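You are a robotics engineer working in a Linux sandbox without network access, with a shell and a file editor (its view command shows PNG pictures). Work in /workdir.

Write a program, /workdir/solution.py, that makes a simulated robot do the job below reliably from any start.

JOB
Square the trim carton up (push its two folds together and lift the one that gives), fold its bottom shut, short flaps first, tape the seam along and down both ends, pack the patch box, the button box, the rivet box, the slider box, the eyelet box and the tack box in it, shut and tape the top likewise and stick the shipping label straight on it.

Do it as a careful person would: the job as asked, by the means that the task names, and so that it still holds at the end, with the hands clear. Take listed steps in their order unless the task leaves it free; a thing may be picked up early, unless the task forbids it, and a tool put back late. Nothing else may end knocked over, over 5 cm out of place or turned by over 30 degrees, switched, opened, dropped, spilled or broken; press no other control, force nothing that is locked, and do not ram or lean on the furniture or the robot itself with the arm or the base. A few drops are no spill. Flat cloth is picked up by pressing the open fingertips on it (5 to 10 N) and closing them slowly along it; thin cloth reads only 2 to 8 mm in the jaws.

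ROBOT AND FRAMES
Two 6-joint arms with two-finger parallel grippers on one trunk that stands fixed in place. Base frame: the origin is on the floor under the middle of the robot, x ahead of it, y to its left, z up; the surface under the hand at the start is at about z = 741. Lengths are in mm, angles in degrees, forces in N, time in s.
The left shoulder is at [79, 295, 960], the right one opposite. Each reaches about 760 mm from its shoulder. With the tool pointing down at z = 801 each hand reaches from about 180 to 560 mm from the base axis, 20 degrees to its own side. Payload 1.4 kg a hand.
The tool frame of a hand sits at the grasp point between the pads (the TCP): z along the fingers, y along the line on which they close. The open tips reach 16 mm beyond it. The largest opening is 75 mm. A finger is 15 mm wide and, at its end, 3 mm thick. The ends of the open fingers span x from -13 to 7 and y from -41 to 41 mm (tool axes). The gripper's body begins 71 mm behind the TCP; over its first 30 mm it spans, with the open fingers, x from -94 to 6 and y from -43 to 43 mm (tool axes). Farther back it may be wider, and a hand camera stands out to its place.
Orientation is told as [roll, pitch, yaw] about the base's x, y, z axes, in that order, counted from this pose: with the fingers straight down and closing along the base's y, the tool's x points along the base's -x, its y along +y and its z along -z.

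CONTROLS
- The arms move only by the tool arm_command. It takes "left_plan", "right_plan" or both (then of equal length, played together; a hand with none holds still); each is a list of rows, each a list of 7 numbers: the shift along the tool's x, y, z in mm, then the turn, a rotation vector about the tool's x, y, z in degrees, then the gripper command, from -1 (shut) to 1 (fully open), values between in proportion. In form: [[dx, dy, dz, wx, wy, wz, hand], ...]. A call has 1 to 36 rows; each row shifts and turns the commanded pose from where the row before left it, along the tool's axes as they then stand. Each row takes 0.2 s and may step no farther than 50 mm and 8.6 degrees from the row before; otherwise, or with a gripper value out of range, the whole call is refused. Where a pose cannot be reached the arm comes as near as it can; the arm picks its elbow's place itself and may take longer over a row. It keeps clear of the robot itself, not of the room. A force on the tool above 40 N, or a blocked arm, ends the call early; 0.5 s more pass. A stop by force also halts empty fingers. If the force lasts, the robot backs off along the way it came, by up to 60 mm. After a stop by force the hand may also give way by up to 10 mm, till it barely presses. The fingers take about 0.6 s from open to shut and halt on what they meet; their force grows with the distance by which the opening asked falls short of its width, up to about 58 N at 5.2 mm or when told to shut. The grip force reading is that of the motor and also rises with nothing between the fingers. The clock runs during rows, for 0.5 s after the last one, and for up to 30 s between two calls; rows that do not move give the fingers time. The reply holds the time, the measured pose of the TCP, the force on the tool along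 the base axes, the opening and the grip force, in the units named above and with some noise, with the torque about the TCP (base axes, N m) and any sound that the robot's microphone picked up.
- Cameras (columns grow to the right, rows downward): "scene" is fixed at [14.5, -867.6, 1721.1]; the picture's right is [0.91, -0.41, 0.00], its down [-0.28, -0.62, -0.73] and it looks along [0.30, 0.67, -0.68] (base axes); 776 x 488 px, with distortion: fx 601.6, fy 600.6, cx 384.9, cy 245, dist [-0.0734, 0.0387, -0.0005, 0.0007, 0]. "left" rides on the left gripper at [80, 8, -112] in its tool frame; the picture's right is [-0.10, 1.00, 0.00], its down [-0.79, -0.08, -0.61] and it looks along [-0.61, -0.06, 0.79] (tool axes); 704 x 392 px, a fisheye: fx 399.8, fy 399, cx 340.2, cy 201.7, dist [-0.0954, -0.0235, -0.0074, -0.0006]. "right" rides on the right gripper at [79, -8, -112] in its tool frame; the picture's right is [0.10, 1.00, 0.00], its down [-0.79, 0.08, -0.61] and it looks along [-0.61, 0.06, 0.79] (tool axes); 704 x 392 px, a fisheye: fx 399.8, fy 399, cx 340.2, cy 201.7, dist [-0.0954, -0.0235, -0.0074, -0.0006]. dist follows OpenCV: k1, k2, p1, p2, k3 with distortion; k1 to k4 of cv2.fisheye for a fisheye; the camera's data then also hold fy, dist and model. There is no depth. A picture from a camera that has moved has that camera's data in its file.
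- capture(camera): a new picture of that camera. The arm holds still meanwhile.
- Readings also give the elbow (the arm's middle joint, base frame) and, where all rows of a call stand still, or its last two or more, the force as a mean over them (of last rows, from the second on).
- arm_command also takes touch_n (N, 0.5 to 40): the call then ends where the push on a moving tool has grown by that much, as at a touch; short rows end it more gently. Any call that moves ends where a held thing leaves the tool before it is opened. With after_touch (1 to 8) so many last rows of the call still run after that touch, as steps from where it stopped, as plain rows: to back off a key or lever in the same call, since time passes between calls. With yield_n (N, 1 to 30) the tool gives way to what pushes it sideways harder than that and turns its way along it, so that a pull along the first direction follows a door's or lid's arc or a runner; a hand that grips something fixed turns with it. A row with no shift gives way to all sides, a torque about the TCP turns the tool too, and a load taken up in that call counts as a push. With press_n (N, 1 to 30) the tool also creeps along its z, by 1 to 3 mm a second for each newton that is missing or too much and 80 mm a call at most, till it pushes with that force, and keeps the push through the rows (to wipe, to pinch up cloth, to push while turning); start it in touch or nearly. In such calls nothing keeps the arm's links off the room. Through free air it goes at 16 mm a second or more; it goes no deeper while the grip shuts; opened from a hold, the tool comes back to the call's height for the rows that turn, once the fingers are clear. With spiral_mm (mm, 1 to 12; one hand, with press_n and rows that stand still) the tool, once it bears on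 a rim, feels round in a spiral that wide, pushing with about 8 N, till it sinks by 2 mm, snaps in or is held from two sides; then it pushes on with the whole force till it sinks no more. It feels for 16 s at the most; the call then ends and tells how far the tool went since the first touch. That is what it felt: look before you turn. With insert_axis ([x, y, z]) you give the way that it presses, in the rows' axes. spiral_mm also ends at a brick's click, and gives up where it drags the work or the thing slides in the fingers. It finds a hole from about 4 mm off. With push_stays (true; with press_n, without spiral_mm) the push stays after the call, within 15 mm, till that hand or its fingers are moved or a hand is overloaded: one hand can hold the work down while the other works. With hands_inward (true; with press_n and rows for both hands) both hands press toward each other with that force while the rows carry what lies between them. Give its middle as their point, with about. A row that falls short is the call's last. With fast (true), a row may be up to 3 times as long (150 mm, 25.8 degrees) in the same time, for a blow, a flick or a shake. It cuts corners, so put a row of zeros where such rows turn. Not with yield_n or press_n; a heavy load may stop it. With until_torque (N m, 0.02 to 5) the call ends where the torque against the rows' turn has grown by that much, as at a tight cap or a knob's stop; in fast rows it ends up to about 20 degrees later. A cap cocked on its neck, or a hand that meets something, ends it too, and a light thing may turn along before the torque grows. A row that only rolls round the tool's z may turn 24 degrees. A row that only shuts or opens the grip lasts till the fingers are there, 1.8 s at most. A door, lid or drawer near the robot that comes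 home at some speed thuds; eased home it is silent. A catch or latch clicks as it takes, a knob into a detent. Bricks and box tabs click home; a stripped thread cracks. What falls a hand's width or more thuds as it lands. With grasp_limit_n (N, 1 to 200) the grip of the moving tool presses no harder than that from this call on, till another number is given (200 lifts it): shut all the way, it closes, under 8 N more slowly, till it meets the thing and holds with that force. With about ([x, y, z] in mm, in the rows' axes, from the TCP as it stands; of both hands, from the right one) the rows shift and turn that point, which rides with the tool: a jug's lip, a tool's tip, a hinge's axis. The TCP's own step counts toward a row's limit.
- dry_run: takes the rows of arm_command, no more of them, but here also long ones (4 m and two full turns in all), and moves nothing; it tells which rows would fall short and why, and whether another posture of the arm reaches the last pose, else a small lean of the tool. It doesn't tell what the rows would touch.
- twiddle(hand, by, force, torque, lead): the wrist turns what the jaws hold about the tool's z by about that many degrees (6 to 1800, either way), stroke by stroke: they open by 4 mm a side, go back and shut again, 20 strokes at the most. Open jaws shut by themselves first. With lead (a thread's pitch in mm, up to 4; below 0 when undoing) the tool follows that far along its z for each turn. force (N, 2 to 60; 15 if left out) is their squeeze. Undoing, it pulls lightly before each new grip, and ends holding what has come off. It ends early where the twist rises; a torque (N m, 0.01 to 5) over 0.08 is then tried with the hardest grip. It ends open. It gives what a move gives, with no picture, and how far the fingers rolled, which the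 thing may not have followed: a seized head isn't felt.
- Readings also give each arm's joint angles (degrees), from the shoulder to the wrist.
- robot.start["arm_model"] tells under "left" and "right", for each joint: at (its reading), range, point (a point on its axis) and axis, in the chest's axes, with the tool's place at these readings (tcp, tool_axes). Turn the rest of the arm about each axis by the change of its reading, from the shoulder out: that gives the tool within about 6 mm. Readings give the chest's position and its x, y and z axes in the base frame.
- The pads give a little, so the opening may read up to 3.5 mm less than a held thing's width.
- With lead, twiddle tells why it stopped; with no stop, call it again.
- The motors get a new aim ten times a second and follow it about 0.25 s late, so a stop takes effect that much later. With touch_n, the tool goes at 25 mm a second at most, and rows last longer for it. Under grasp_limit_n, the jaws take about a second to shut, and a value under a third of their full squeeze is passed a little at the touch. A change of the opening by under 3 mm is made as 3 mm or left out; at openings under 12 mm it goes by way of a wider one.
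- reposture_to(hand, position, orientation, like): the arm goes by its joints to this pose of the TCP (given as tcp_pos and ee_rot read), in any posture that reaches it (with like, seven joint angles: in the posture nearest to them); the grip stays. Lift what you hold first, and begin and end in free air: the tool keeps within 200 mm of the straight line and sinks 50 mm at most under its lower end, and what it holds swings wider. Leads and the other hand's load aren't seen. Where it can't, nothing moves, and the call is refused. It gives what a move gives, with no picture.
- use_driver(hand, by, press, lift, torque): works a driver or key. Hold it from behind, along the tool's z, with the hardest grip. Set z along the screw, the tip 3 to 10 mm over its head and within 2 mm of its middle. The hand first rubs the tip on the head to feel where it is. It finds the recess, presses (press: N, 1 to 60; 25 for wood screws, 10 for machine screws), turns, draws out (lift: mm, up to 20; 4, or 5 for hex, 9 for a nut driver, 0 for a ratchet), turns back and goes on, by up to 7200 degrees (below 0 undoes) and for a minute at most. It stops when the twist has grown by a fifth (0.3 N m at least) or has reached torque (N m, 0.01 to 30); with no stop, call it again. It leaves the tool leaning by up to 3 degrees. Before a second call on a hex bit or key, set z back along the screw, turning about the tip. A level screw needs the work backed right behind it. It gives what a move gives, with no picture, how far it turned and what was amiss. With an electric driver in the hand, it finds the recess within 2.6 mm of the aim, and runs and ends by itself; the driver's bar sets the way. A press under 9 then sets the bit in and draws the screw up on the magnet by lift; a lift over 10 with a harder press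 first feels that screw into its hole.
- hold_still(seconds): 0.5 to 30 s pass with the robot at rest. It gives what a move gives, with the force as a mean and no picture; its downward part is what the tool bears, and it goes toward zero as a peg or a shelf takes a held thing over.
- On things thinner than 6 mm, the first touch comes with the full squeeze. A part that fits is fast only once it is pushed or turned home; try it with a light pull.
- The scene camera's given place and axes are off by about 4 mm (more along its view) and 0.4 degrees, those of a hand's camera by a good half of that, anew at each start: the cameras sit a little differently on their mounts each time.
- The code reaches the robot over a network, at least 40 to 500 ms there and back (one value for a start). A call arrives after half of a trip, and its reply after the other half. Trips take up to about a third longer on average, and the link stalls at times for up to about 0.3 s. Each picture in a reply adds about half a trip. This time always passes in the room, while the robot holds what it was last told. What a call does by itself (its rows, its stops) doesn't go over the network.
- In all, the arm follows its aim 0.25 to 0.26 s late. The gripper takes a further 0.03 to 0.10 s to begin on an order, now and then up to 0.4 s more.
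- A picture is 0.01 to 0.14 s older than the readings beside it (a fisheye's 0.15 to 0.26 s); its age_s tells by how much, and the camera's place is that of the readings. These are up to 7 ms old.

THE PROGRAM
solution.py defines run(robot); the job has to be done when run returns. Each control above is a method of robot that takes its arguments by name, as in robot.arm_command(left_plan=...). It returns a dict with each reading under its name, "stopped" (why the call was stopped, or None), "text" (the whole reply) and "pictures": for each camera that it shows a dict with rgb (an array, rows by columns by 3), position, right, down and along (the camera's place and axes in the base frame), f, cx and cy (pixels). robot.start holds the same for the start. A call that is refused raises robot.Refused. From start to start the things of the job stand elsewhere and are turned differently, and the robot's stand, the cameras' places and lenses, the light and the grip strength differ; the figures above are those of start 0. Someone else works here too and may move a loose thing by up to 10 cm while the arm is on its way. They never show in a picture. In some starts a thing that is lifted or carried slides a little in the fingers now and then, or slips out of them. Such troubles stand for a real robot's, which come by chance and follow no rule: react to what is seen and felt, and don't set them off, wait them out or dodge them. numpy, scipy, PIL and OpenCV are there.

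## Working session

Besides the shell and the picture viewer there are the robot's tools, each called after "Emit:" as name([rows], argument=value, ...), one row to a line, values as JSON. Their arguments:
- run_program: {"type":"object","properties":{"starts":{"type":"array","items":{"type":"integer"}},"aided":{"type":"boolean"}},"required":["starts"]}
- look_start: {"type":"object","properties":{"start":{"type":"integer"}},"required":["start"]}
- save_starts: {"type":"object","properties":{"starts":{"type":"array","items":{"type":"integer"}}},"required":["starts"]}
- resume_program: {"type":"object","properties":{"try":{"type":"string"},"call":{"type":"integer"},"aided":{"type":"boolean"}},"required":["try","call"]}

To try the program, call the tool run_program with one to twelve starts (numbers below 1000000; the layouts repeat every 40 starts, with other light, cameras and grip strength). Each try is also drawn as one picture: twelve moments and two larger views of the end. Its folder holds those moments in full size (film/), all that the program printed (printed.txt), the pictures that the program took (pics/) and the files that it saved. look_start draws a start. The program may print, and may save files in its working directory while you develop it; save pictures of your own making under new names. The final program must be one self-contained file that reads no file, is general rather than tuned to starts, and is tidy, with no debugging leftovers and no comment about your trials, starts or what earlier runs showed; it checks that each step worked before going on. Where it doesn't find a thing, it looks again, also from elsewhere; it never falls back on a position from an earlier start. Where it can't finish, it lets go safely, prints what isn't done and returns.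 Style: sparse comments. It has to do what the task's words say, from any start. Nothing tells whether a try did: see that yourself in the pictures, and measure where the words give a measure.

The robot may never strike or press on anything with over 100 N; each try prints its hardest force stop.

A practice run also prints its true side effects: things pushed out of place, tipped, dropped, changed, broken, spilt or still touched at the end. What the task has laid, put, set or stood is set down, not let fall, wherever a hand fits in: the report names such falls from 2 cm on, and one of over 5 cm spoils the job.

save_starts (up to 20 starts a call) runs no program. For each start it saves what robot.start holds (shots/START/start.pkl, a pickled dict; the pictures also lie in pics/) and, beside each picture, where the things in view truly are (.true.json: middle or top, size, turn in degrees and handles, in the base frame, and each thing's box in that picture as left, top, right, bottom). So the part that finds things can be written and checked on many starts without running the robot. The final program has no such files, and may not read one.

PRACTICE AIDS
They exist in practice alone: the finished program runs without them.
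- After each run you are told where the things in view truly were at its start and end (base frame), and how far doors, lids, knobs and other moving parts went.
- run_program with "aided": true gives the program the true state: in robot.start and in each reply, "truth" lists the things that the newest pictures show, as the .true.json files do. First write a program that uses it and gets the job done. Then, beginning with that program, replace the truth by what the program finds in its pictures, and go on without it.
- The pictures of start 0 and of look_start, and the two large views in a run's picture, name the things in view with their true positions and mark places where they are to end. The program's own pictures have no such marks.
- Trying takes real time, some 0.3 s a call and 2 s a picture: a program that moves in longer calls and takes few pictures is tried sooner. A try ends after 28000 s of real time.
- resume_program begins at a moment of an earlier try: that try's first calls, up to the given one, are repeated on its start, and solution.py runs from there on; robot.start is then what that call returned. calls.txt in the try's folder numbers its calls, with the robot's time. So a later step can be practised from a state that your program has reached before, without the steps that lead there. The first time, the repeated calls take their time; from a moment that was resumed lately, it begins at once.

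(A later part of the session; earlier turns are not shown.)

Emit:
run_program(starts=[0,3,5,9,14,18], aided=true)

```text
start 0: the program ran to its end; ended at 462 s after 267 calls; force stops 0; side effects: tc gun is still touched; picture: runs/076_start0/film.png
truly, at the start (base frame, mm): trim carton middle [466.0, -51.0, 743.0], turned -84.0 degrees; patch box middle [420.0, 376.0, 758.0], turned -73.0 degrees; trim carton inside top [422.0, -55.0, 829.0], turned -84.0 degrees; button box middle [430.0, 225.0, 757.0], turned -72.0 degrees; rivet box middle [296.0, 271.0, 755.0], turned 54.0 degrees; slider box middle [338.0, 183.0, 755.0], turned -52.0 degrees; eyelet box middle [531.0, 209.0, 754.0], turned -103.0 degrees; tack box middle [624.0, 232.0, 754.0], turned -42.0 degrees; shipping label middle [613.0, -339.0, 815.0], turned -113.0 degrees; trim carton left bottom flap middle [373.0, -25.0, 750.0], turned to 0.0 degrees (shut 90.0, open 0.0); trim carton front bottom flap middle [373.0, -60.0, 743.0], turned to 0.0 degrees (shut 90.0, open 0.0); trim carton left wall middle [463.0, -16.0, 750.0], turned to 2.0 degrees (shut 90.0, open 0.0); trim carton back bottom flap middle [391.0, -229.0, 753.0], turned to 0.0 degrees (shut 90.0, open 0.0); trim carton right bottom flap middle [398.0, -264.0, 746.0], turned to -0.0 degrees (shut 90.0, open 0.0); trim carton back wall middle [484.0, -219.0, 753.0], turned to 178.0 degrees (shut 90.0, open 0.0); trim carton left top flap middle [552.0, -6.0, 750.0], turned to 0.0 degrees (shut 90.0, open 0.0)
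truly, at the end (base frame, mm): trim carton middle [347.0, -104.0, 877.0], turned -35.0 degrees; patch box middle [420.0, 376.0, 758.0], turned -73.0 degrees; trim carton inside top [397.0, -33.0, 922.0], turned -35.0 degrees; button box middle [295.0, 507.0, 757.0], turned 120.0 degrees; rivet box middle [395.0, 481.0, 755.0], turned 120.0 degrees; slider box middle [514.0, 319.0, 755.0], turned -90.0 degrees; eyelet box middle [352.0, 301.0, 754.0], turned 60.0 degrees; tack box middle [624.0, 232.0, 754.0], turned -42.0 degrees; shipping label middle [613.0, -339.0, 815.0], turned -113.0 degrees; trim carton back bottom flap middle [427.0, -1.0, 928.0], turned to 90.5 degrees (shut 90.0, open 0.0); red tape gun middle [255.0, 100.0, 1052.0], turned -37.0 degrees; trim carton right bottom flap middle [465.0, -79.0, 918.0], turned to 98.6 degrees (shut 90.0, open 0.0); trim carton back wall middle [452.0, 34.0, 877.0], turned to 92.2 degrees (shut 90.0, open 0.0); trim carton front bottom flap middle [372.0, -68.0, 928.0], turned to 90.4 degrees (shut 90.0, open 0.0); trim carton left bottom flap middle [334.0, 10.0, 921.0], turned to 94.7 degrees (shut 90.0, open 0.0); trim carton right wall middle [499.0, -105.0, 877.0], turned to 87.8 degrees (shut 90.0, open 0.0)
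truly, parts that move: trim carton left bottom flap turns from 90 (shut) to 0 (open) degrees: 0 at the start, 0 to 162.8 on the way, 94.7 at the end; trim carton front bottom flap turns from 90 (shut) to 0 (open) degrees: 0 at the start, -1 to 90.4 on the way, 90.4 at the end; trim carton left wall turns from 90 (shut) to 0 (open) degrees: 2 at the start, 2 to 135 on the way, 87.8 at the end; trim carton back bottom flap turns from 90 (shut) to 0 (open) degrees: 0 at the start, 0 to 90.5 on the way, 90.5 at the end; trim carton right bottom flap turns from 90 (shut) to 0 (open) degrees: -0 at the start, -0 to 161.9 on the way, 98.6 at the end; trim carton back wall turns from 90 (shut) to 0 (open) degrees: 178 at the start, 45 to 178 on the way, 92.2 at the end; trim carton left top flap turns from 90 (shut) to 0 (open) degrees: 0 at the start, 0 to 0.8 on the way, 0.8 at the end; trim carton right wall turns from 90 (shut) to 0 (open) degrees: 2 at the start, 2 to 135 on the way, 87.8 at the end

start 3: the program ran to its end; ended at 361 s after 173 calls; force stops 0; side effects: tc carton right is still touched; tc carton left bottom is still touched; tc carton right bottom is still touched; picture: runs/076_start3/film.png
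truly, at the start (base frame, mm): trim carton middle [462.0, -82.0, 743.0], turned -87.0 degrees; patch box middle [710.0, 221.0, 758.0], turned -60.0 degrees; trim carton inside top [417.0, -84.0, 829.0], turned -87.0 degrees; button box middle [416.0, 364.0, 757.0], turned 39.0 degrees; rivet box middle [369.0, 121.0, 755.0], turned -10.0 degrees; slider box middle [369.0, 206.0, 755.0], turned -163.0 degrees; eyelet box middle [551.0, 203.0, 754.0], turned 8.0 degrees; tack box middle [584.0, 285.0, 754.0], turned -96.0 degrees; shipping label middle [643.0, -463.0, 815.0], turned -63.0 degrees; trim carton front bottom flap middle [368.0, -87.0, 743.0], turned to 0.0 degrees (shut 90.0, open 0.0); trim carton left bottom flap middle [370.0, -52.0, 750.0], turned to 0.0 degrees (shut 90.0, open 0.0); trim carton back bottom flap middle [377.0, -257.0, 753.0], turned to 0.0 degrees (shut 90.0, open 0.0); trim carton left wall middle [460.0, -47.0, 750.0], turned to 2.0 degrees (shut 90.0, open 0.0); trim carton back wall middle [471.0, -252.0, 753.0], turned to 178.0 degrees (shut 90.0, open 0.0); trim carton left top flap middle [550.0, -42.0, 750.0], turned to 0.0 degrees (shut 90.0, open 0.0); trim carton front top flap middle [556.0, -77.0, 743.0], turned to 0.0 degrees (shut 90.0, open 0.0)
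truly, at the end (base frame, mm): trim carton middle [289.0, -16.0, 876.0], turned -90.0 degrees; patch box middle [710.0, 221.0, 758.0], turned -60.0 degrees; trim carton inside top [375.0, -16.0, 922.0], turned -90.0 degrees; button box middle [416.0, 364.0, 757.0], turned 39.0 degrees; rivet box middle [330.0, 421.0, 755.0], turned -30.0 degrees; slider box middle [513.0, 402.0, 755.0], turned 105.0 degrees; eyelet box middle [490.0, 301.0, 754.0], turned 105.0 degrees; tack box middle [584.0, 285.0, 754.0], turned -96.0 degrees; shipping label middle [643.0, -463.0, 815.0], turned -63.0 degrees; trim carton right wall middle [375.0, -141.0, 877.0], turned to 87.9 degrees (shut 90.0, open 0.0); trim carton right bottom flap middle [375.0, -127.0, 883.0], turned to 160.6 degrees (shut 90.0, open 0.0); trim carton left bottom flap middle [374.0, 60.0, 917.0], turned to 99.0 degrees (shut 90.0, open 0.0); trim carton left wall middle [376.0, 102.0, 877.0], turned to 87.9 degrees (shut 90.0, open 0.0); trim carton right top flap middle [375.0, -141.0, 787.0], turned to -0.0 degrees (shut 90.0, open 0.0); trim carton left top flap middle [377.0, 102.0, 787.0], turned to 0.3 degrees (shut 90.0, open 0.0); trim carton back wall middle [462.0, -23.0, 877.0], turned to 92.1 degrees (shut 90.0, open 0.0)
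truly, parts that move: trim carton front bottom flap turns from 90 (shut) to 0 (open) degrees: 0 at the start, 0 to 0.1 on the way, 0.1 at the end; trim carton left bottom flap turns from 90 (shut) to 0 (open) degrees: 0 at the start, 0 to 99.1 on the way, 99 at the end; trim carton back bottom flap turns from 90 (shut) to 0 (open) degrees: 0 at the start, -1.9 to 0 on the way, -1.9 at the end; trim carton left wall turns from 90 (shut) to 0 (open) degrees: 2 at the start, 2 to 135 on the way, 87.9 at the end; trim carton back wall turns from 90 (shut) to 0 (open) degrees: 178 at the start, 45 to 178 on the way, 92.1 at the end; trim carton left top flap turns from 90 (shut) to 0 (open) degrees: 0 at the start, 0 to 0.3 on the way, 0.3 at the end; trim carton front top flap turns from 90 (shut) to 0 (open) degrees: 0 at the start, 0 to 0 on the way, 0 at the end; trim carton back top flap turns from 90 (shut) to 0 (open) degrees: 0 at the start, 0 to 0.4 on the way, 0.4 at the end

start 5: the program ran to its end; ended at 436 s after 232 calls; force stops 0; side effects: tc gun is still touched; picture: runs/076_start5/film.png
truly, at the start (base frame, mm): trim carton middle [466.0, 71.0, 743.0], turned -88.0 degrees; patch box middle [614.0, 432.0, 758.0], turned -42.0 degrees; trim carton inside top [421.0, 69.0, 829.0], turned -88.0 degrees; button box middle [502.0, 502.0, 757.0], turned -113.0 degrees; rivet box middle [321.0, 325.0, 755.0], turned 88.0 degrees; slider box middle [412.0, 406.0, 755.0], turned 147.0 degrees; eyelet box middle [521.0, 358.0, 754.0], turned -137.0 degrees; tack box middle [708.0, 171.0, 754.0], turned 140.0 degrees; shipping label middle [582.0, -309.0, 815.0], turned -83.0 degrees; trim carton back bottom flap middle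 [378.0, -102.0, 753.0], turned to 0.0 degrees (shut 90.0, open 0.0); trim carton front bottom flap middle [372.0, 68.0, 743.0], turned to 0.0 degrees (shut 90.0, open 0.0); trim carton left bottom flap middle [375.0, 103.0, 750.0], turned to 0.0 degrees (shut 90.0, open 0.0); trim carton back wall middle [472.0, -99.0, 753.0], turned to 178.0 degrees (shut 90.0, open 0.0); trim carton left wall middle [465.0, 106.0, 750.0], turned to 2.0 degrees (shut 90.0, open 0.0); trim carton back top flap middle [565.0, -96.0, 753.0], turned to 0.0 degrees (shut 90.0, open 0.0); trim carton front top flap middle [560.0, 74.0, 743.0], turned to 0.0 degrees (shut 90.0, open 0.0)
truly, at the end (base frame, mm): trim carton middle [346.0, -94.0, 877.0], turned -36.0 degrees; patch box middle [614.0, 432.0, 758.0], turned -42.0 degrees; trim carton inside top [397.0, -23.0, 922.0], turned -36.0 degrees; button box middle [502.0, 502.0, 757.0], turned -113.0 degrees; rivet box middle [321.0, 325.0, 755.0], turned 88.0 degrees; slider box middle [412.0, 406.0, 755.0], turned 147.0 degrees; eyelet box middle [521.0, 358.0, 754.0], turned -137.0 degrees; tack box middle [432.0, 304.0, 754.0], turned 133.0 degrees; trim carton back bottom flap middle [428.0, 8.0, 928.0], turned to 90.5 degrees (shut 90.0, open 0.0); red tape gun middle [253.0, 109.0, 1044.0], turned -37.0 degrees; trim carton right bottom flap middle [465.0, -70.0, 918.0], turned to 98.3 degrees (shut 90.0, open 0.0); trim carton back wall middle [453.0, 43.0, 877.0], turned to 92.3 degrees (shut 90.0, open 0.0); trim carton front bottom flap middle [372.0, -59.0, 928.0], turned to 90.3 degrees (shut 90.0, open 0.0); trim carton left bottom flap middle [335.0, 19.0, 921.0], turned to 94.5 degrees (shut 90.0, open 0.0); trim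 carton right wall middle [499.0, -96.0, 877.0], turned to 87.7 degrees (shut 90.0, open 0.0); trim carton left wall middle [301.0, 46.0, 877.0], turned to 87.7 degrees (shut 90.0, open 0.0)
truly, parts that move: trim carton back bottom flap turns from 90 (shut) to 0 (open) degrees: 0 at the start, 0 to 90.5 on the way, 90.5 at the end; trim carton front bottom flap turns from 90 (shut) to 0 (open) degrees: 0 at the start, -0.4 to 90.4 on the way, 90.3 at the end; trim carton left bottom flap turns from 90 (shut) to 0 (open) degrees: 0 at the start, 0 to 161.5 on the way, 94.5 at the end; trim carton back wall turns from 90 (shut) to 0 (open) degrees: 178 at the start, 45 to 178 on the way, 92.3 at the end; trim carton left wall turns from 90 (shut) to 0 (open) degrees: 2 at the start, 2 to 135 on the way, 87.7 at the end; trim carton back top flap turns from 90 (shut) to 0 (open) degrees: 0 at the start, -0.3 to 1.4 on the way, 1.3 at the end; trim carton front top flap turns from 90 (shut) to 0 (open) degrees: 0 at the start, -0.4 to 3.9 on the way, 3 at the end; trim carton left top flap turns from 90 (shut) to 0 (open) degrees: 0 at the start, 0 to 0.1 on the way, 0.1 at the end

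start 9: the program ran to its end; ended at 562 s after 301 calls; force stops 0; side effects: tc gun is still touched; picture: runs/076_start9/film.png
truly, at the start (base frame, mm): trim carton middle [369.0, -14.0, 743.0], turned -104.0 degrees; patch box middle [495.0, 460.0, 758.0], turned 147.0 degrees; trim carton inside top [326.0, -3.0, 829.0], turned -104.0 degrees; button box middle [303.0, 292.0, 757.0], turned 35.0 degrees; rivet box middle [440.0, 270.0, 755.0], turned 159.0 degrees; slider box middle [338.0, 199.0, 756.0], turned -100.0 degrees; eyelet box middle [248.0, 182.0, 755.0], turned -26.0 degrees; tack box middle [582.0, -1.0, 754.0], turned 1.0 degrees; shipping label middle [571.0, -299.0, 815.0], turned -116.0 degrees; trim carton front bottom flap middle [278.0, 9.0, 743.0], turned to 0.0 degrees (shut 90.0, open 0.0); trim carton left bottom flap middle [291.0, 42.0, 750.0], turned to 0.0 degrees (shut 90.0, open 0.0); trim carton left wall middle [378.0, 20.0, 750.0], turned to 2.0 degrees (shut 90.0, open 0.0); trim carton back bottom flap middle [236.0, -155.0, 753.0], turned to 0.0 degrees (shut 90.0, open 0.0); trim carton back wall middle [327.0, -179.0, 753.0], turned to 178.0 degrees (shut 90.0, open 0.0); trim carton right bottom flap middle [231.0, -190.0, 746.0], turned to -0.0 degrees (shut 90.0, open 0.0); trim carton right wall middle [318.0, -213.0, 746.0], turned to 2.0 degrees (shut 90.0, open 0.0)
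truly, at the end (base frame, mm): trim carton middle [346.0, -86.0, 877.0], turned -36.0 degrees; patch box middle [495.0, 460.0, 758.0], turned 147.0 degrees; trim carton inside top [397.0, -16.0, 922.0], turned -36.0 degrees; button box middle [395.0, 484.0, 757.0], turned 105.0 degrees; rivet box middle [369.0, 301.0, 755.0], turned 30.0 degrees; slider box middle [315.0, 545.0, 755.0], turned 60.0 degrees; eyelet box middle [431.0, 382.0, 754.0], turned -107.0 degrees; tack box middle [493.0, 300.0, 754.0], turned 15.0 degrees; shipping label middle [571.0, -299.0, 815.0], turned -116.0 degrees; trim carton back bottom flap middle [428.0, 15.0, 928.0], turned to 90.5 degrees (shut 90.0, open 0.0); red tape gun middle [253.0, 114.0, 1056.0], turned -34.0 degrees; trim carton right bottom flap middle [464.0, -64.0, 918.0], turned to 98.8 degrees (shut 90.0, open 0.0); trim carton back wall middle [454.0, 50.0, 877.0], turned to 92.3 degrees (shut 90.0, open 0.0); trim carton front bottom flap middle [371.0, -52.0, 928.0], turned to 90.4 degrees (shut 90.0, open 0.0); trim carton left bottom flap middle [335.0, 27.0, 920.0], turned to 96.2 degrees (shut 90.0, open 0.0); trim carton right wall middle [498.0, -90.0, 877.0], turned to 87.7 degrees (shut 90.0, open 0.0)
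truly, parts that move: trim carton front bottom flap turns from 90 (shut) to 0 (open) degrees: 0 at the start, -0.9 to 90.4 on the way, 90.4 at the end; trim carton left bottom flap turns from 90 (shut) to 0 (open) degrees: 0 at the start, 0 to 164.2 on the way, 96.2 at the end; trim carton left wall turns from 90 (shut) to 0 (open) degrees: 2 at the start, 2 to 135 on the way, 87.7 at the end; trim carton back bottom flap turns from 90 (shut) to 0 (open) degrees: 0 at the start, 0 to 90.5 on the way, 90.5 at the end; trim carton back wall turns from 90 (shut) to 0 (open) degrees: 178 at the start, 45 to 178 on the way, 92.3 at the end; trim carton right bottom flap turns from 90 (shut) to 0 (open) degrees: -0 at the start, -0 to 161.9 on the way, 98.8 at the end; trim carton right wall turns from 90 (shut) to 0 (open) degrees: 2 at the start, 2 to 135 on the way, 87.7 at the end; trim carton front top flap turns from 90 (shut) to 0 (open) degrees: 0 at the start, 0 to 3 on the way, 2.3 at the end

start 14: the program ran to its end; ended at 351 s after 197 calls; force stops 0; side effects: tc carton right is still touched; tc carton left bottom is still touched; tc carton right bottom is still touched; picture: runs/076_start14/film.png
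truly, at the start (base frame, mm): trim carton middle [318.0, -86.0, 743.0], turned -78.0 degrees; patch box middle [576.0, 189.0, 758.0], turned 171.0 degrees; trim carton inside top [274.0, -95.0, 829.0], turned -78.0 degrees; button box middle [408.0, 261.0, 757.0], turned 136.0 degrees; rivet box middle [432.0, 160.0, 755.0], turned 122.0 degrees; slider box middle [387.0, 357.0, 755.0], turned -134.0 degrees; eyelet box middle [572.0, -55.0, 755.0], turned -44.0 degrees; tack box middle [575.0, 283.0, 754.0], turned 133.0 degrees; shipping label middle [450.0, -465.0, 815.0], turned -90.0 degrees; trim carton left wall middle [311.0, -52.0, 750.0], turned to 2.0 degrees (shut 90.0, open 0.0); trim carton left bottom flap middle [223.0, -70.0, 750.0], turned to 0.0 degrees (shut 90.0, open 0.0); trim carton front bottom flap middle [226.0, -105.0, 743.0], turned to 0.0 degrees (shut 90.0, open 0.0); trim carton left top flap middle [399.0, -33.0, 750.0], turned to 0.0 degrees (shut 90.0, open 0.0); trim carton front top flap middle [410.0, -67.0, 743.0], turned to 0.0 degrees (shut 90.0, open 0.0); trim carton back wall middle [353.0, -252.0, 753.0], turned to 178.0 degrees (shut 90.0, open 0.0); trim carton back bottom flap middle [261.0, -271.0, 753.0], turned to 0.0 degrees (shut 90.0, open 0.0)
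truly, at the end (base frame, mm): trim carton middle [287.0, -18.0, 877.0], turned -90.0 degrees; patch box middle [532.0, 382.0, 758.0], turned -89.0 degrees; trim carton inside top [374.0, -18.0, 922.0], turned -90.0 degrees; button box middle [453.0, 441.0, 757.0], turned -75.0 degrees; rivet box middle [472.0, 302.0, 755.0], turned -120.0 degrees; slider box middle [387.0, 357.0, 755.0], turned -134.0 degrees; tack box middle [575.0, 283.0, 754.0], turned 133.0 degrees; shipping label middle [450.0, -465.0, 815.0], turned -90.0 degrees; trim carton right wall middle [375.0, -143.0, 877.0], turned to 87.8 degrees (shut 90.0, open 0.0); trim carton right bottom flap middle [375.0, -128.0, 883.0], turned to 160.6 degrees (shut 90.0, open 0.0); trim carton left bottom flap middle [372.0, 58.0, 920.0], turned to 95.5 degrees (shut 90.0, open 0.0); trim carton left wall middle [374.0, 101.0, 877.0], turned to 87.8 degrees (shut 90.0, open 0.0); trim carton right top flap middle [374.0, -143.0, 788.0], turned to -0.0 degrees (shut 90.0, open 0.0); trim carton left top flap middle [374.0, 100.0, 788.0], turned to 0.9 degrees (shut 90.0, open 0.0); trim carton back wall middle [461.0, -24.0, 877.0], turned to 92.2 degrees (shut 90.0, open 0.0); trim carton front bottom flap middle [287.0, -18.0, 971.0], turned to -1.1 degrees (shut 90.0, open 0.0)
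truly, parts that move: trim carton left wall turns from 90 (shut) to 0 (open) degrees: 2 at the start, 2 to 135 on the way, 87.8 at the end; trim carton left bottom flap turns from 90 (shut) to 0 (open) degrees: 0 at the start, 0 to 95.5 on the way, 95.5 at the end; trim carton front bottom flap turns from 90 (shut) to 0 (open) degrees: 0 at the start, -1.1 to 0.1 on the way, -1.1 at the end; trim carton left top flap turns from 90 (shut) to 0 (open) degrees: 0 at the start, 0 to 0.9 on the way, 0.9 at the end; trim carton front top flap turns from 90 (shut) to 0 (open) degrees: 0 at the start, 0 to 0.9 on the way, 0.9 at the end; trim carton back wall turns from 90 (shut) to 0 (open) degrees: 178 at the start, 45 to 178 on the way, 92.2 at the end; trim carton back bottom flap turns from 90 (shut) to 0 (open) degrees: 0 at the start, -1.7 to 0 on the way, -1.7 at the end; trim carton back top flap turns from 90 (shut) to 0 (open) degrees: 0 at the start, 0 to 0.3 on the way, 0.3 at the end

start 18: the program ran to its end; ended at 274 s after 149 calls; force stops 0; side effects: none; picture: runs/076_start18/film.png
truly, at the start (base frame, mm): trim carton middle [313.0, 43.0, 743.0], turned -87.0 degrees; patch box middle [592.0, 93.0, 758.0], turned -125.0 degrees; trim carton inside top [268.0, 41.0, 829.0], turned -87.0 degrees; button box middle [339.0, 318.0, 757.0], turned 113.0 degrees; rivet box middle [425.0, 262.0, 755.0], turned 68.0 degrees; slider box middle [246.0, 385.0, 755.0], turned -112.0 degrees; eyelet box middle [523.0, 315.0, 754.0], turned -140.0 degrees; tack box middle [605.0, 199.0, 754.0], turned 75.0 degrees; shipping label middle [516.0, -362.0, 815.0], turned -82.0 degrees; trim carton back bottom flap middle [227.0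, -132.0, 753.0], turned to 0.0 degrees (shut 90.0, open 0.0); trim carton back wall middle [321.0, -127.0, 753.0], turned to 178.0 degrees (shut 90.0, open 0.0); trim carton front bottom flap middle [219.0, 38.0, 743.0], turned to 0.0 degrees (shut 90.0, open 0.0); trim carton left bottom flap middle [221.0, 73.0, 750.0], turned to 0.0 degrees (shut 90.0, open 0.0); trim carton left wall middle [311.0, 78.0, 750.0], turned to 2.0 degrees (shut 90.0, open 0.0); trim carton back top flap middle [415.0, -123.0, 753.0], turned to 0.0 degrees (shut 90.0, open 0.0); trim carton front top flap middle [407.0, 47.0, 743.0], turned to 0.0 degrees (shut 90.0, open 0.0)
truly, at the end (base frame, mm): trim carton middle [290.0, -7.0, 877.0], turned -87.0 degrees; patch box middle [394.0, 483.0, 758.0], turned -88.0 degrees; trim carton inside top [377.0, -2.0, 922.0], turned -87.0 degrees; button box middle [339.0, 318.0, 757.0], turned 113.0 degrees; rivet box middle [434.0, 381.0, 755.0], turned 15.0 degrees; slider box middle [246.0, 385.0, 755.0], turned -112.0 degrees; eyelet box middle [523.0, 315.0, 754.0], turned -140.0 degrees; tack box middle [294.0, 522.0, 754.0], turned 60.0 degrees; shipping label middle [516.0, -362.0, 815.0], turned -82.0 degrees; red tape gun middle [402.0, -568.0, 786.0], turned 27.0 degrees; trim carton left bottom flap middle [370.0, 111.0, 967.0], turned to 0.0 degrees (shut 90.0, open 0.0); trim carton front bottom flap middle [290.0, -7.0, 971.0], turned to 0.2 degrees (shut 90.0, open 0.0); trim carton left wall middle [370.0, 111.0, 877.0], turned to 84.3 degrees (shut 90.0, open 0.0); trim carton back bottom flap middle [464.0, -14.0, 971.0], turned to 0.0 degrees (shut 90.0, open 0.0); trim carton left top flap middle [370.0, 111.0, 788.0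], turned to 0.0 degrees (shut 90.0, open 0.0); trim carton back wall middle [464.0, -14.0, 877.0], turned to 95.7 degrees (shut 90.0, open 0.0)
truly, parts that move: trim carton back bottom flap turns from 90 (shut) to 0 (open) degrees: 0 at the start, 0 to 0 on the way, 0 at the end; trim carton back wall turns from 90 (shut) to 0 (open) degrees: 178 at the start, 45 to 178 on the way, 95.7 at the end; trim carton front bottom flap turns from 90 (shut) to 0 (open) degrees: 0 at the start, 0 to 0.2 on the way, 0.2 at the end; trim carton left bottom flap turns from 90 (shut) to 0 (open) degrees: 0 at the start, 0 to 0 on the way, 0 at the end; trim carton left wall turns from 90 (shut) to 0 (open) degrees: 2 at the start, 2 to 135 on the way, 84.3 at the end; trim carton back top flap turns from 90 (shut) to 0 (open) degrees: 0 at the start, 0 to 0 on the way, 0 at the end; trim carton front top flap turns from 90 (shut) to 0 (open) degrees: 0 at the start, 0 to 0 on the way, 0 at the end; trim carton left top flap turns from 90 (shut) to 0 (open) degrees: 0 at the start, 0 to 0 on the way, 0 at the end
```

```bash
cd /workdir; for d in runs/076_*; do echo "--- $d"; grep -E "^==|FAILED|STOP|KEY|SHORT|lost" $d/log.txt | cut -c1-170 | tail -12; done
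```

```text
--- runs/076_start0
== 0 look the table over: call 30, t=43 (real 68)
== 1 make room for the carton: call 94, t=159 (real 155)
== 2 square the carton up: call 130, t=228 (real 105)
== 3 stand it bottom up: call 146, t=268 (real 45)
== 4 get the tape gun ready: call 160, t=289 (real 25)
== 5 fold the short bottom flaps: call 191, t=332 (real 47)
== 6 fold the long bottom flaps: call 225, t=384 (real 51)
  SHORT #265 right row 16 (row 16: the arm would meet the other arm; short by 9.0 mm and 1.0 degrees)
FAILED #266 Failed('no free way for the arm') tape:1217>put_gun:1134>travel:478
--- runs/076_start14
== 0 look the table over: call 30, t=45 (real 69)
#51 lost: the rivet box is not in the fingers
== 1 make room for the carton: call 107, t=184 (real 173)
== 2 square the carton up: call 144, t=258 (real 109)
== 3 stand it bottom up: call 160, t=298 (real 42)
== 4 get the tape gun ready: call 174, t=319 (real 21)
  STOP #196 stopped in row 2 (right hand): the held thing left the tool; the commanded pose is now the measured one
FAILED #196 Lost('a held thing slipped out of the fingers') fold_short_flaps:1102>fold:1093>go:403>play:385
--- runs/076_start18
== 0 look the table over: call 30, t=46 (real 70)
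== 1 make room for the carton: call 86, t=143 (real 121)
== 2 square the carton up: call 123, t=218 (real 119)
== 3 stand it bottom up: call 139, t=259 (real 46)
  STOP #148 stopped in row 5 (right hand): the held thing left the tool; the commanded pose is now the measured one
FAILED #148 Lost('a held thing slipped out of the fingers') ready_gun:1163>put_gun:1134>travel:486>play:385
--- runs/076_start3
== 0 look the table over: call 30, t=57 (real 75)
== 1 make room for the carton: call 85, t=166 (real 132)
== 2 square the carton up: call 121, t=249 (real 120)
== 3 stand it bottom up: call 137, t=295 (real 48)
== 4 get the tape gun ready: call 150, t=321 (real 30)
  STOP #172 stopped in row 2 (right hand): the held thing left the tool; the commanded pose is now the measured one
FAILED #172 Lost('a held thing slipped out of the fingers') fold_short_flaps:1102>fold:1093>go:403>play:385
--- runs/076_start5
== 0 look the table over: call 30, t=49 (real 70)
== 1 make room for the carton: call 58, t=102 (real 65)
== 2 square the carton up: call 94, t=176 (real 114)
== 3 stand it bottom up: call 110, t=220 (real 50)
== 4 get the tape gun ready: call 124, t=243 (real 29)
== 5 fold the short bottom flaps: call 155, t=291 (real 60)
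== 6 fold the long bottom flaps: call 189, t=350 (real 56)
  SHORT #230 right row 14 (row 14: the arm would meet the other arm; short by 7.0 mm and 1.0 degrees)
FAILED #231 Failed('no free way for the arm') tape:1217>put_gun:1134>travel:478
--- runs/076_start9
== 0 look the table over: call 30, t=49 (real 70)
== 1 make room for the carton: call 126, t=223 (real 216)
== 2 square the carton up: call 163, t=300 (real 96)
== 3 stand it bottom up: call 179, t=342 (real 34)
== 4 get the tape gun ready: call 193, t=366 (real 19)
== 5 fold the short bottom flaps: call 224, t=415 (real 50)
== 6 fold the long bottom flaps: call 258, t=474 (real 51)
  SHORT #299 right row 16 (row 16: the arm would meet the other arm; short by 7.0 mm and 1.0 degrees)
FAILED #300 Failed('no free way for the arm') tape:1217>put_gun:1134>travel:478
```

```bash
cd /workdir; W=130 ./lg.sh 076 0 "== 6"; tail -8 runs/076_start3/log.txt | cut -c1-150;  tail -8 runs/076_start18/log.txt | cut -c1-150; grep -B8 -A8 "lost:" runs/076_start14/log.txt | cut -c1-150; cat runs/076_start18/printed.txt | tail -5
```

```text
== 6 fold the long bottom flaps: call 225, t=384 (real 51)
   gun 354,-480,769 45.0 0 0,0,0
#232 gun w 21.8
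#237 over the seam at -138,-1,31 F 0,1,1 w 21.8  >C 398,-36,877 yaw 50 up 0,0,100 sh 88 fl 90,95,90,99|0,1,1,0
#239 roll (-155, -56, -3) at -153,2,-60 F 0,0,0 w 21.8
#240 roll (-138, -56, -3, 2) at -133,2,-59 F 2,1,1 w 21.8
#241 roll (-136, -56, -3, 5) at -137,4,-59 F 5,0,0 w 21.8
#242 roll (-136, -42, -3, 5, 1) at -136,2,-43 F 5,0,1 w 21.8
#243 roll (-136, -27, -3, 5, 1) at -137,1,-26 F 5,0,0 w 21.8
#244 roll (-136, -12, -2, 5, 1) at -137,-1,-10 F 5,0,1 w 21.8
#245 roll (-136, -6, -1, 1.5, 1) at -132,-4,-7 F 1,1,2 w 21.8
#246 roll (-135, 10, 1, 1, 0) at -120,-1,7 F 0,1,1 w 21.8
#247 roll (-122, 13, 3, 1, -2) at -102,5,9 F 0,0,-1 w 21.8
#248 roll (-110, 12, 4, 1, -7) at -94,4,8 F 1,0,-7 w 21.8
#249 roll (-80, 12, 6, 1, -8) at -68,2,8 F 1,0,-7 w 21.8
#250 roll (-48, 12, 7, 1, -10) at -44,-1,9 F 1,0,-9 w 21.8
#252 roll (-10, 12, 9, 1, -8) at -2,0,9 F 1,0,-8 w 21.8
#253 roll (30, 12, 15, 1, -7) at 38,-3,9 F 1,0,-6 w 21.8
#254 roll (65, 12, 24, 1, -7) at 70,2,9 F 0,-1,-7 w 21.8
#255 roll (92, 12, 33, 1, -6) at 100,-2,9 F 0,-1,-6 w 21.8
#256 roll (108, 12, 39, 0, -5) at 107,1,9 F 0,-1,-4 w 21.8
#257 roll (124, 10, 44, 0, -2) at 124,-3,8 F 0,0,0 w 21.8
#258 roll (136, -4, 46) at 136,-6,5 F 0,0,0 w 21.8
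#259 roll (136, -22, 46) at 137,-5,-17 F 0,1,0 w 21.8
#260 roll (134, -22, 46, -2) at 136,1,-25 F -2,-1,0 w 21.8
#261 roll (134, -24, 46, -5, -1) at 134,5,-26 F -5,-1,-1 w 21.8
#262 roll (134, -36, 46, -6, -2) at 126,9,-37 F -6,-1,-2 w 21.8
#263 roll (134, -49, 46, -6, -2) at 128,6,-52 F -6,-2,-2 w 21.8
#264 roll (134, -62, 46, -6, -2) at 128,3,-63 F -7,-3,-3 w 21.8
  SHORT #265 right row 16 (row 16: the arm would meet the other arm; short by 9.0 mm and 1.0 degrees)
FAILED #266 Failed('no free way for the arm') tape:1217>put_gun:1134>travel:478
#166 fold 15 extra 0.2
#167 fold 28 extra 0.6
#168 fold 40 extra 0.0
#169 fold 58 extra 0.0
#170 fold 75 extra 0.0
#171 fold 90 extra 0.0
  STOP #172 stopped in row 2 (right hand): the held thing left the tool; the commanded pose is now the measured one
FAILED #172 Lost('a held thing slipped out of the fingers') fold_short_flaps:1102>fold:1093>go:403>play:385
#135 carry | l 378,116,892 F 1,-10,-1 | r 387,-137,891 F -1,10,-1
   #139 C 377,-10,877 yaw 3 up 0,0,100 sh 84 fl 0,0,0,0|0,0,0,0  off -3,0,1 3
== 3 stand it bottom up: call 139, t=259 (real 46)
#139 regrip at [ 354.7 -575.3  769. ] 45
   gun 403,-533,769 -4.0 0 0,0,0
#147 gun w 21.8
  STOP #148 stopped in row 5 (right hand): the held thing left the tool; the commanded pose is now the measured one
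FAILED #148 Lost('a held thing slipped out of the fingers') ready_gun:1163>put_gun:1134>travel:486>play:385
   gun 343,-657,769 -2.0 0 None
== 0 look the table over: call 30, t=45 (real 69)
#30 shift button box left (1, -1, 0, 0) from [408. 261.] to [450. 440.] room 30
   button box off 0,0,0 0 tilt 0
#40 picked button box (1, -1, 0, 0) w 44.4 44.4
   button box off 3,1,0 0 tilt 0
#45 shift rivet box left (1, -1, 0, 0) from [432. 160.] to [470. 300.] room 28
   rivet box off 0,0,0 0 tilt 0
#51 lost: the rivet box is not in the fingers
   search rivet box ([478.0, 135.0, 755.0], 0)
#54 shift rivet box left (1, -1, 0, 0) from [478. 135.] to [470. 300.] room 28
   rivet box off 0,0,0 -0 tilt 0
#63 picked rivet box (1, -1, 0, 0) w 41.7 41.7
   rivet box off 2,2,0 0 tilt 0
#68 shift eyelet box left (1, 1, 42, 15) from [572. -55.] to [330. 440.] room 18
   eyelet box off 0,0,0 0 tilt 1
#75 picked eyelet box (1, 1, 42, 15) w 40.2 39.6
```

```bash
cd /workdir; python3 - <<'E'
import cv2,numpy as np,glob
ims=[cv2.imread(sorted(glob.glob('runs/076_start%d/pics/*scene.png'%s))[-1]) for s in (0,5,3,18)]
cv2.imwrite('tmp/m.png',np.vstack([np.hstack(ims[:2]),np.hstack(ims[2:])]))
E
```

```text
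(no output)
```

View /workdir/tmp/m.png

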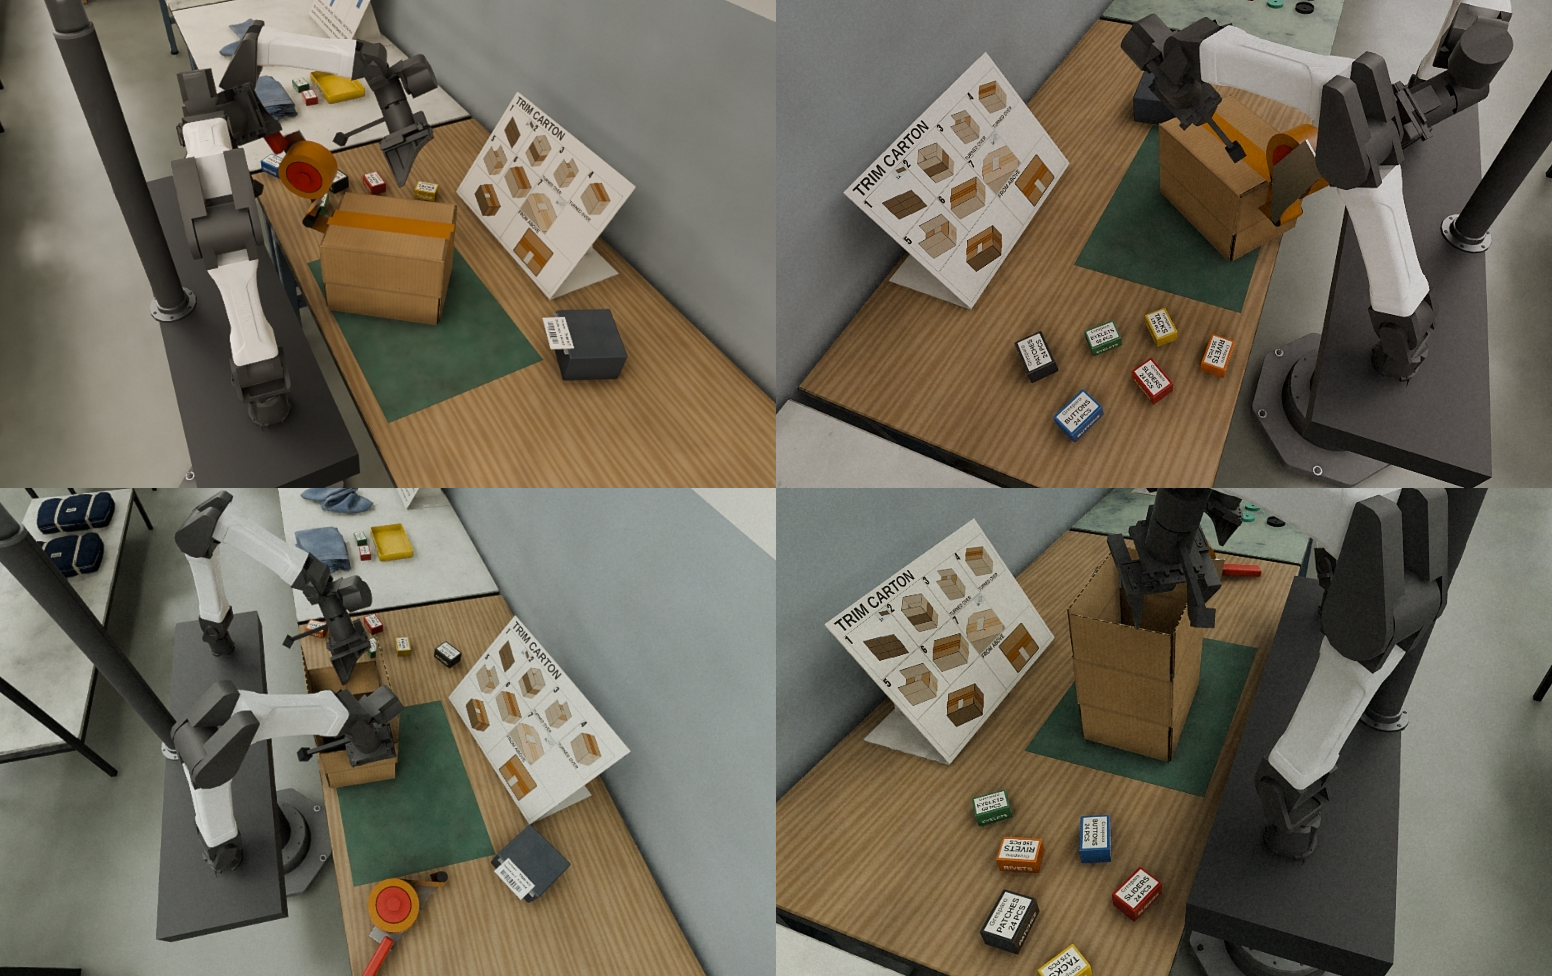

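```bash
cd /workdir; for s in 0 5 9; do sed -n '/== 6/,/== 7/p' tmp/mock_$s.txt | grep -E "guard|joint|bent" | cut -c1-100; echo; sed -n '/== 11/,/== 12/p' tmp/mock_$s.txt | grep -E "guard|joint|bent" | cut -c1-100;  echo ---; done; grep -h "KEY" runs/076*/log.txt | head; grep -n "" runs/076_start0/calls.txt | sed -n '255,268p' | cut -c1-200
```

```text
! #255 r:load-carton1=-12 r:load-carton5=-12 r:load-carton6=-9 guard:arm/finger=51
! #256 guard:arm/finger=50
! #257 guard:arm/finger=52
! #258 guard:arm/finger=52
! #259 guard:arm/finger=53
! #260 guard:arm/finger=55
! #261 guard:arm/finger=54
! #262 guard:arm/finger=50

---
! #217 r:load-carton1=-12 r:load-carton5=-12 guard:arm/finger=44
! #218 guard:arm/finger=43
! #219 guard:arm/finger=46
! #220 guard:arm/finger=46
! #221 guard:arm/finger=47
! #222 guard:arm/finger=47
! #223 guard:arm/finger=46
! #224 guard:arm/finger=45

! #488 r:load-carton1=-12 r:load-carton5=-12 guard:arm/finger=52
! #489 guard:arm/finger=50
! #490 guard:arm/finger=53
! #491 guard:arm/finger=54
! #492 guard:arm/finger=56
! #495 r:cam-fixed0=5 guard:arm/finger=53
---
! #266 r:load-carton5=-12 r:load-carton6=-12 guard:arm/finger=55
! #267 r:load-carton1=-12 r:load-carton5=-12 guard:arm/finger=42
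! #268 guard:arm/finger=41
! #269 guard:arm/finger=44
! #270 guard:arm/finger=44
! #271 guard:arm/finger=45
! #272 guard:arm/finger=44
! #273 guard:arm/finger=43
! #274 guard:arm/finger=42

! #513 r:load-carton1=-12 r:load-carton5=-12 guard:arm/finger=49
! #514 guard:arm/finger=48
! #515 guard:arm/finger=51
! #516 guard:arm/finger=51
! #517 guard:arm/finger=54
! #520 r:cam-fixed0=5 guard:arm/finger=52
---
255:255 445.1 s arm_command
256:256 446.5 s arm_command
257:257 447.8 s arm_command
258:258 449.0 s arm_command
259:259 450.1 s arm_command
260:260 451.3 s arm_command
261:261 452.5 s arm_command
262:262 453.6 s arm_command
263:263 454.6 s arm_command
264:264 455.5 s arm_command
265:265 459.3 s arm_command
266:266 461.0 s arm_command
267:267 461.9 s capture
```

```bash
cd /workdir; grep -B3 -A1 KEY runs/068_start12/log.txt | cut -c1-130; grep -h -B2 KEY runs/06[5-7]_start12/log.txt | cut -c1-130 | tail -20; python3 - <<'E'
import cv2,numpy as np,glob
ims=[]
for s,c in ((0,(250,110,480,340)),(5,(360,70,590,300)),(9,None)):
    i=cv2.imread(sorted(glob.glob('runs/076_start%d/pics/*scene.png'%s))[-1])
    c=c or (300,60,600,360)
    i=(255*(i[c[1]:c[3],c[0]:c[2]]/255.)**.7).astype(np.uint8); ims.append(cv2.resize(i,(600,600),interpolation=cv2.INTER_CUBIC))
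cv2.imwrite('tmp/m.png',np.hstack(ims))
E
```

```text
#373 roll (134, -36, 46, -6, -2) at 122,10,-40 F -5,-1,-1 w 21.8  >C 412,-74,877 yaw 54 up 0,0,100 sh 88 fl 90,96,90,99|0,0,2,0
#375 roll (134, -49, 46, -6, -2) at 123,5,-51 F -6,-2,-2 w 21.8  >C 412,-74,877 yaw 54 up 0,0,100 sh 88 fl 90,96,90,99|0,0,2,0
#377 roll (134, -62, 46, -6, -2) at 123,2,-64 F -6,-2,-2 w 21.8  >C 412,-74,877 yaw 54 up 0,0,100 sh 88 fl 90,96,90,99|0,0,2,0
  KEY #378 heard snap
   gun 360,-458,769 54.0 1 4,-1,0
--
#731 roll (134, -24, 46, -5, -1) at 136,5,-27 F -6,-2,-1 w 21.8  >C 402,-68,793 yaw 50 up 0,0,100 sh 92 fl 90,94,90,97|90,95,90,95
#733 roll (134, -36, 46, -6, -2) at 137,6,-40 F -7,-3,-3 w 21.8  >C 402,-68,793 yaw 50 up 0,0,100 sh 92 fl 90,94,90,97|90,95,90,95
#735 roll (134, -49, 46, -6, -2) at 138,2,-53 F -8,-4,-3 w 21.8  >C 402,-68,793 yaw 50 up 0,0,100 sh 92 fl 90,94,90,97|90,95,90,95
  KEY #736 heard snap, rip
#737 roll (134, -62, 46, -6, -2) at 138,1,-65 F -8,-4,-3 w 21.8  >C 402,-68,793 yaw 50 up 0,0,100 sh 92 fl 90,94,90,97|90,95,90,95
  KEY #738 heard snap
   gun 361,-461,769 52.0 1 1,-2,0
#353 roll (30, 12, 15, 1, -7) at 36,-1,7 F 1,0,-7 w 21.8  >C 400,-67,877 yaw 50 up 0,0,100 sh 88 fl 90,96,90,99|0,0,2,0
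#355 roll (65, 12, 24, 1, -7) at 74,-1,7 F 0,-1,-7 w 21.8  >C 400,-67,877 yaw 50 up 0,0,100 sh 88 fl 90,96,90,99|0,0,2,0
  KEY #356 heard rip, rip
--
#365 roll (133, 0, 46, 0, -2) at 143,-3,-3 F -1,-1,-1 w 21.8  >C 400,-67,877 yaw 50 up 0,0,100 sh 88 fl 90,96,90,99|0,0,2,0
#367 roll (134, -6, 46, -2, -2) at 130,3,-3 F -2,0,-1 w 21.8  >C 400,-67,877 yaw 50 up 0,0,100 sh 88 fl 90,96,90,99|0,0,2,0
  KEY #368 heard snap
--
#375 roll (134, -54, 46, -6, -2) at 47,6,8 F -2,0,-7 w 21.8  >C 402,-68,877 yaw 51 up 0,0,100 sh 88 fl 90,96,90,99|0,0,2,0
  SHORT #376 right row 7 (row 7: the arm would meet the other arm; short by 9.0 mm and 4.0 degrees)
  KEY #377 the left forearm leant on something, up to 4 N 
```

View /workdir/tmp/m.png

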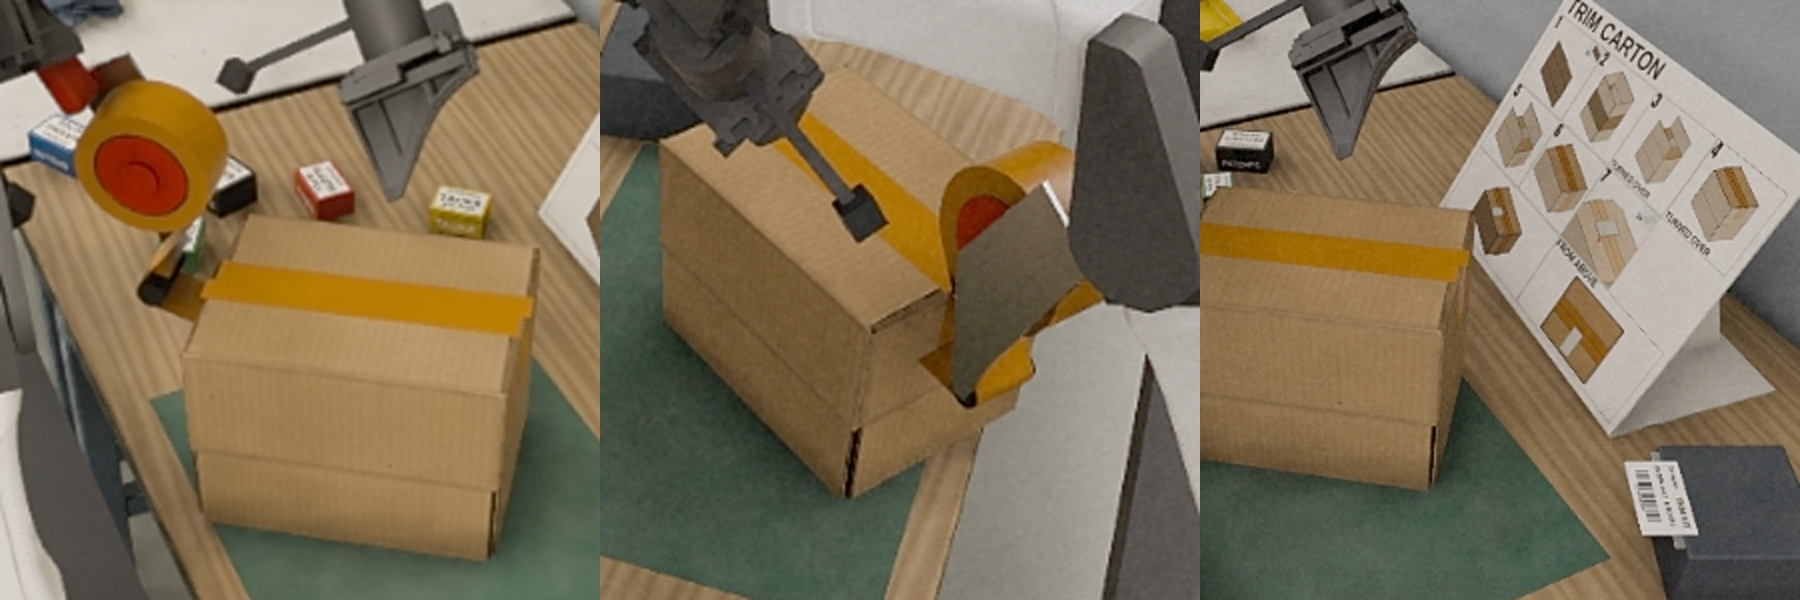

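```bash
cd /workdir; cat >> tmp/lib.py <<'E'
def load(f):
    kind, vs, args = pickle.load(open(f,'rb')); out=[]
    for v in vs:
        c=object.__new__(Cam); c.__dict__.update(v); c.rgb=cv2.imdecode(v['rgb'],1); out.append(c)
    def un(x):
        if isinstance(x,tuple) and len(x)==2 and isinstance(x[0],str) and x[0]=='Carton':
            c=object.__new__(Carton); c.__dict__.update(x[1]); return c
        return x
    return kind,out,[un(x) for x in args]
def save(f,ims,cols=None,gamma=1):
    if not isinstance(ims,list): ims=[ims]
    cols=cols or len(ims)
    ims=[np.dstack([i]*3) if i.ndim==2 else i for i in ims]
    h=max(i.shape[0] for i in ims); w=max(i.shape[1] for i in ims)
    ims=[np.pad(i,((0,h-i.shape[0]+2),(0,w-i.shape[1]+2),(0,0))) for i in ims]
    while len(ims)%cols: ims.append(ims[0]*0)
    m=np.vstack([np.hstack(ims[k:k+cols]) for k in range(0,len(ims),cols)])[:,:,::-1]
    cv2.imwrite(f,(255*(np.clip(m,0,255)/255.)**gamma).astype(np.uint8))
def I(v): return ",".join("%d" % round(x) for x in np.ravel(v))
E
cat > tmp/t.py <<'E'
exec(open('/workdir/tmp/lib.py').read())
ims=[]
for f in sorted(glob.glob('/workdir/runs/076_start0/see*gun.pkl')):
    k,vs,args=load(f); ims.append(vs[0].rgb)
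k,vs,args=load(glob.glob('/workdir/runs/076_start0/see*note.pkl')[0]); ims.append(vs[0].rgb)
k,vs,args=load(glob.glob('/workdir/runs/076_start0/see*survey.pkl')[0])
t=[v.truth['red tape gun'] for v in vs if 'red tape gun' in v.truth][0]; print(t)
G=rz(t['yaw']); o=V(*t['handles'][0])+G@V(65,0,0)
rect=[]
for v in vs:
    if 'red tape gun' not in v.truth: continue
    g=np.mgrid[110:-80:-0.5,-140:210:0.5]; P=o+g[1][...,None]*G[:,0]+g[0][...,None]*G[:,1]+EZ*25
    rect.append(v.sample(P)); print(I((v.p-o)@G))
save('/workdir/tmp/m.png',ims+rect,3,0.7)
E
python3 tmp/t.py
```

```text
{'name': 'red tape gun', 'centre': [408.0, -498.0, 769.0], 'size': [307.0, 125.0, 58.0], 'yaw': -6.0, 'tilt': 0, 'foot_top_z': [740.0, 798.0], 'handles': [[313.0, -506.0, 769.0]]}
-170,599,165
37,61,145
-84,632,261
-75,250,312
-34,681,342
-147,69,354
```

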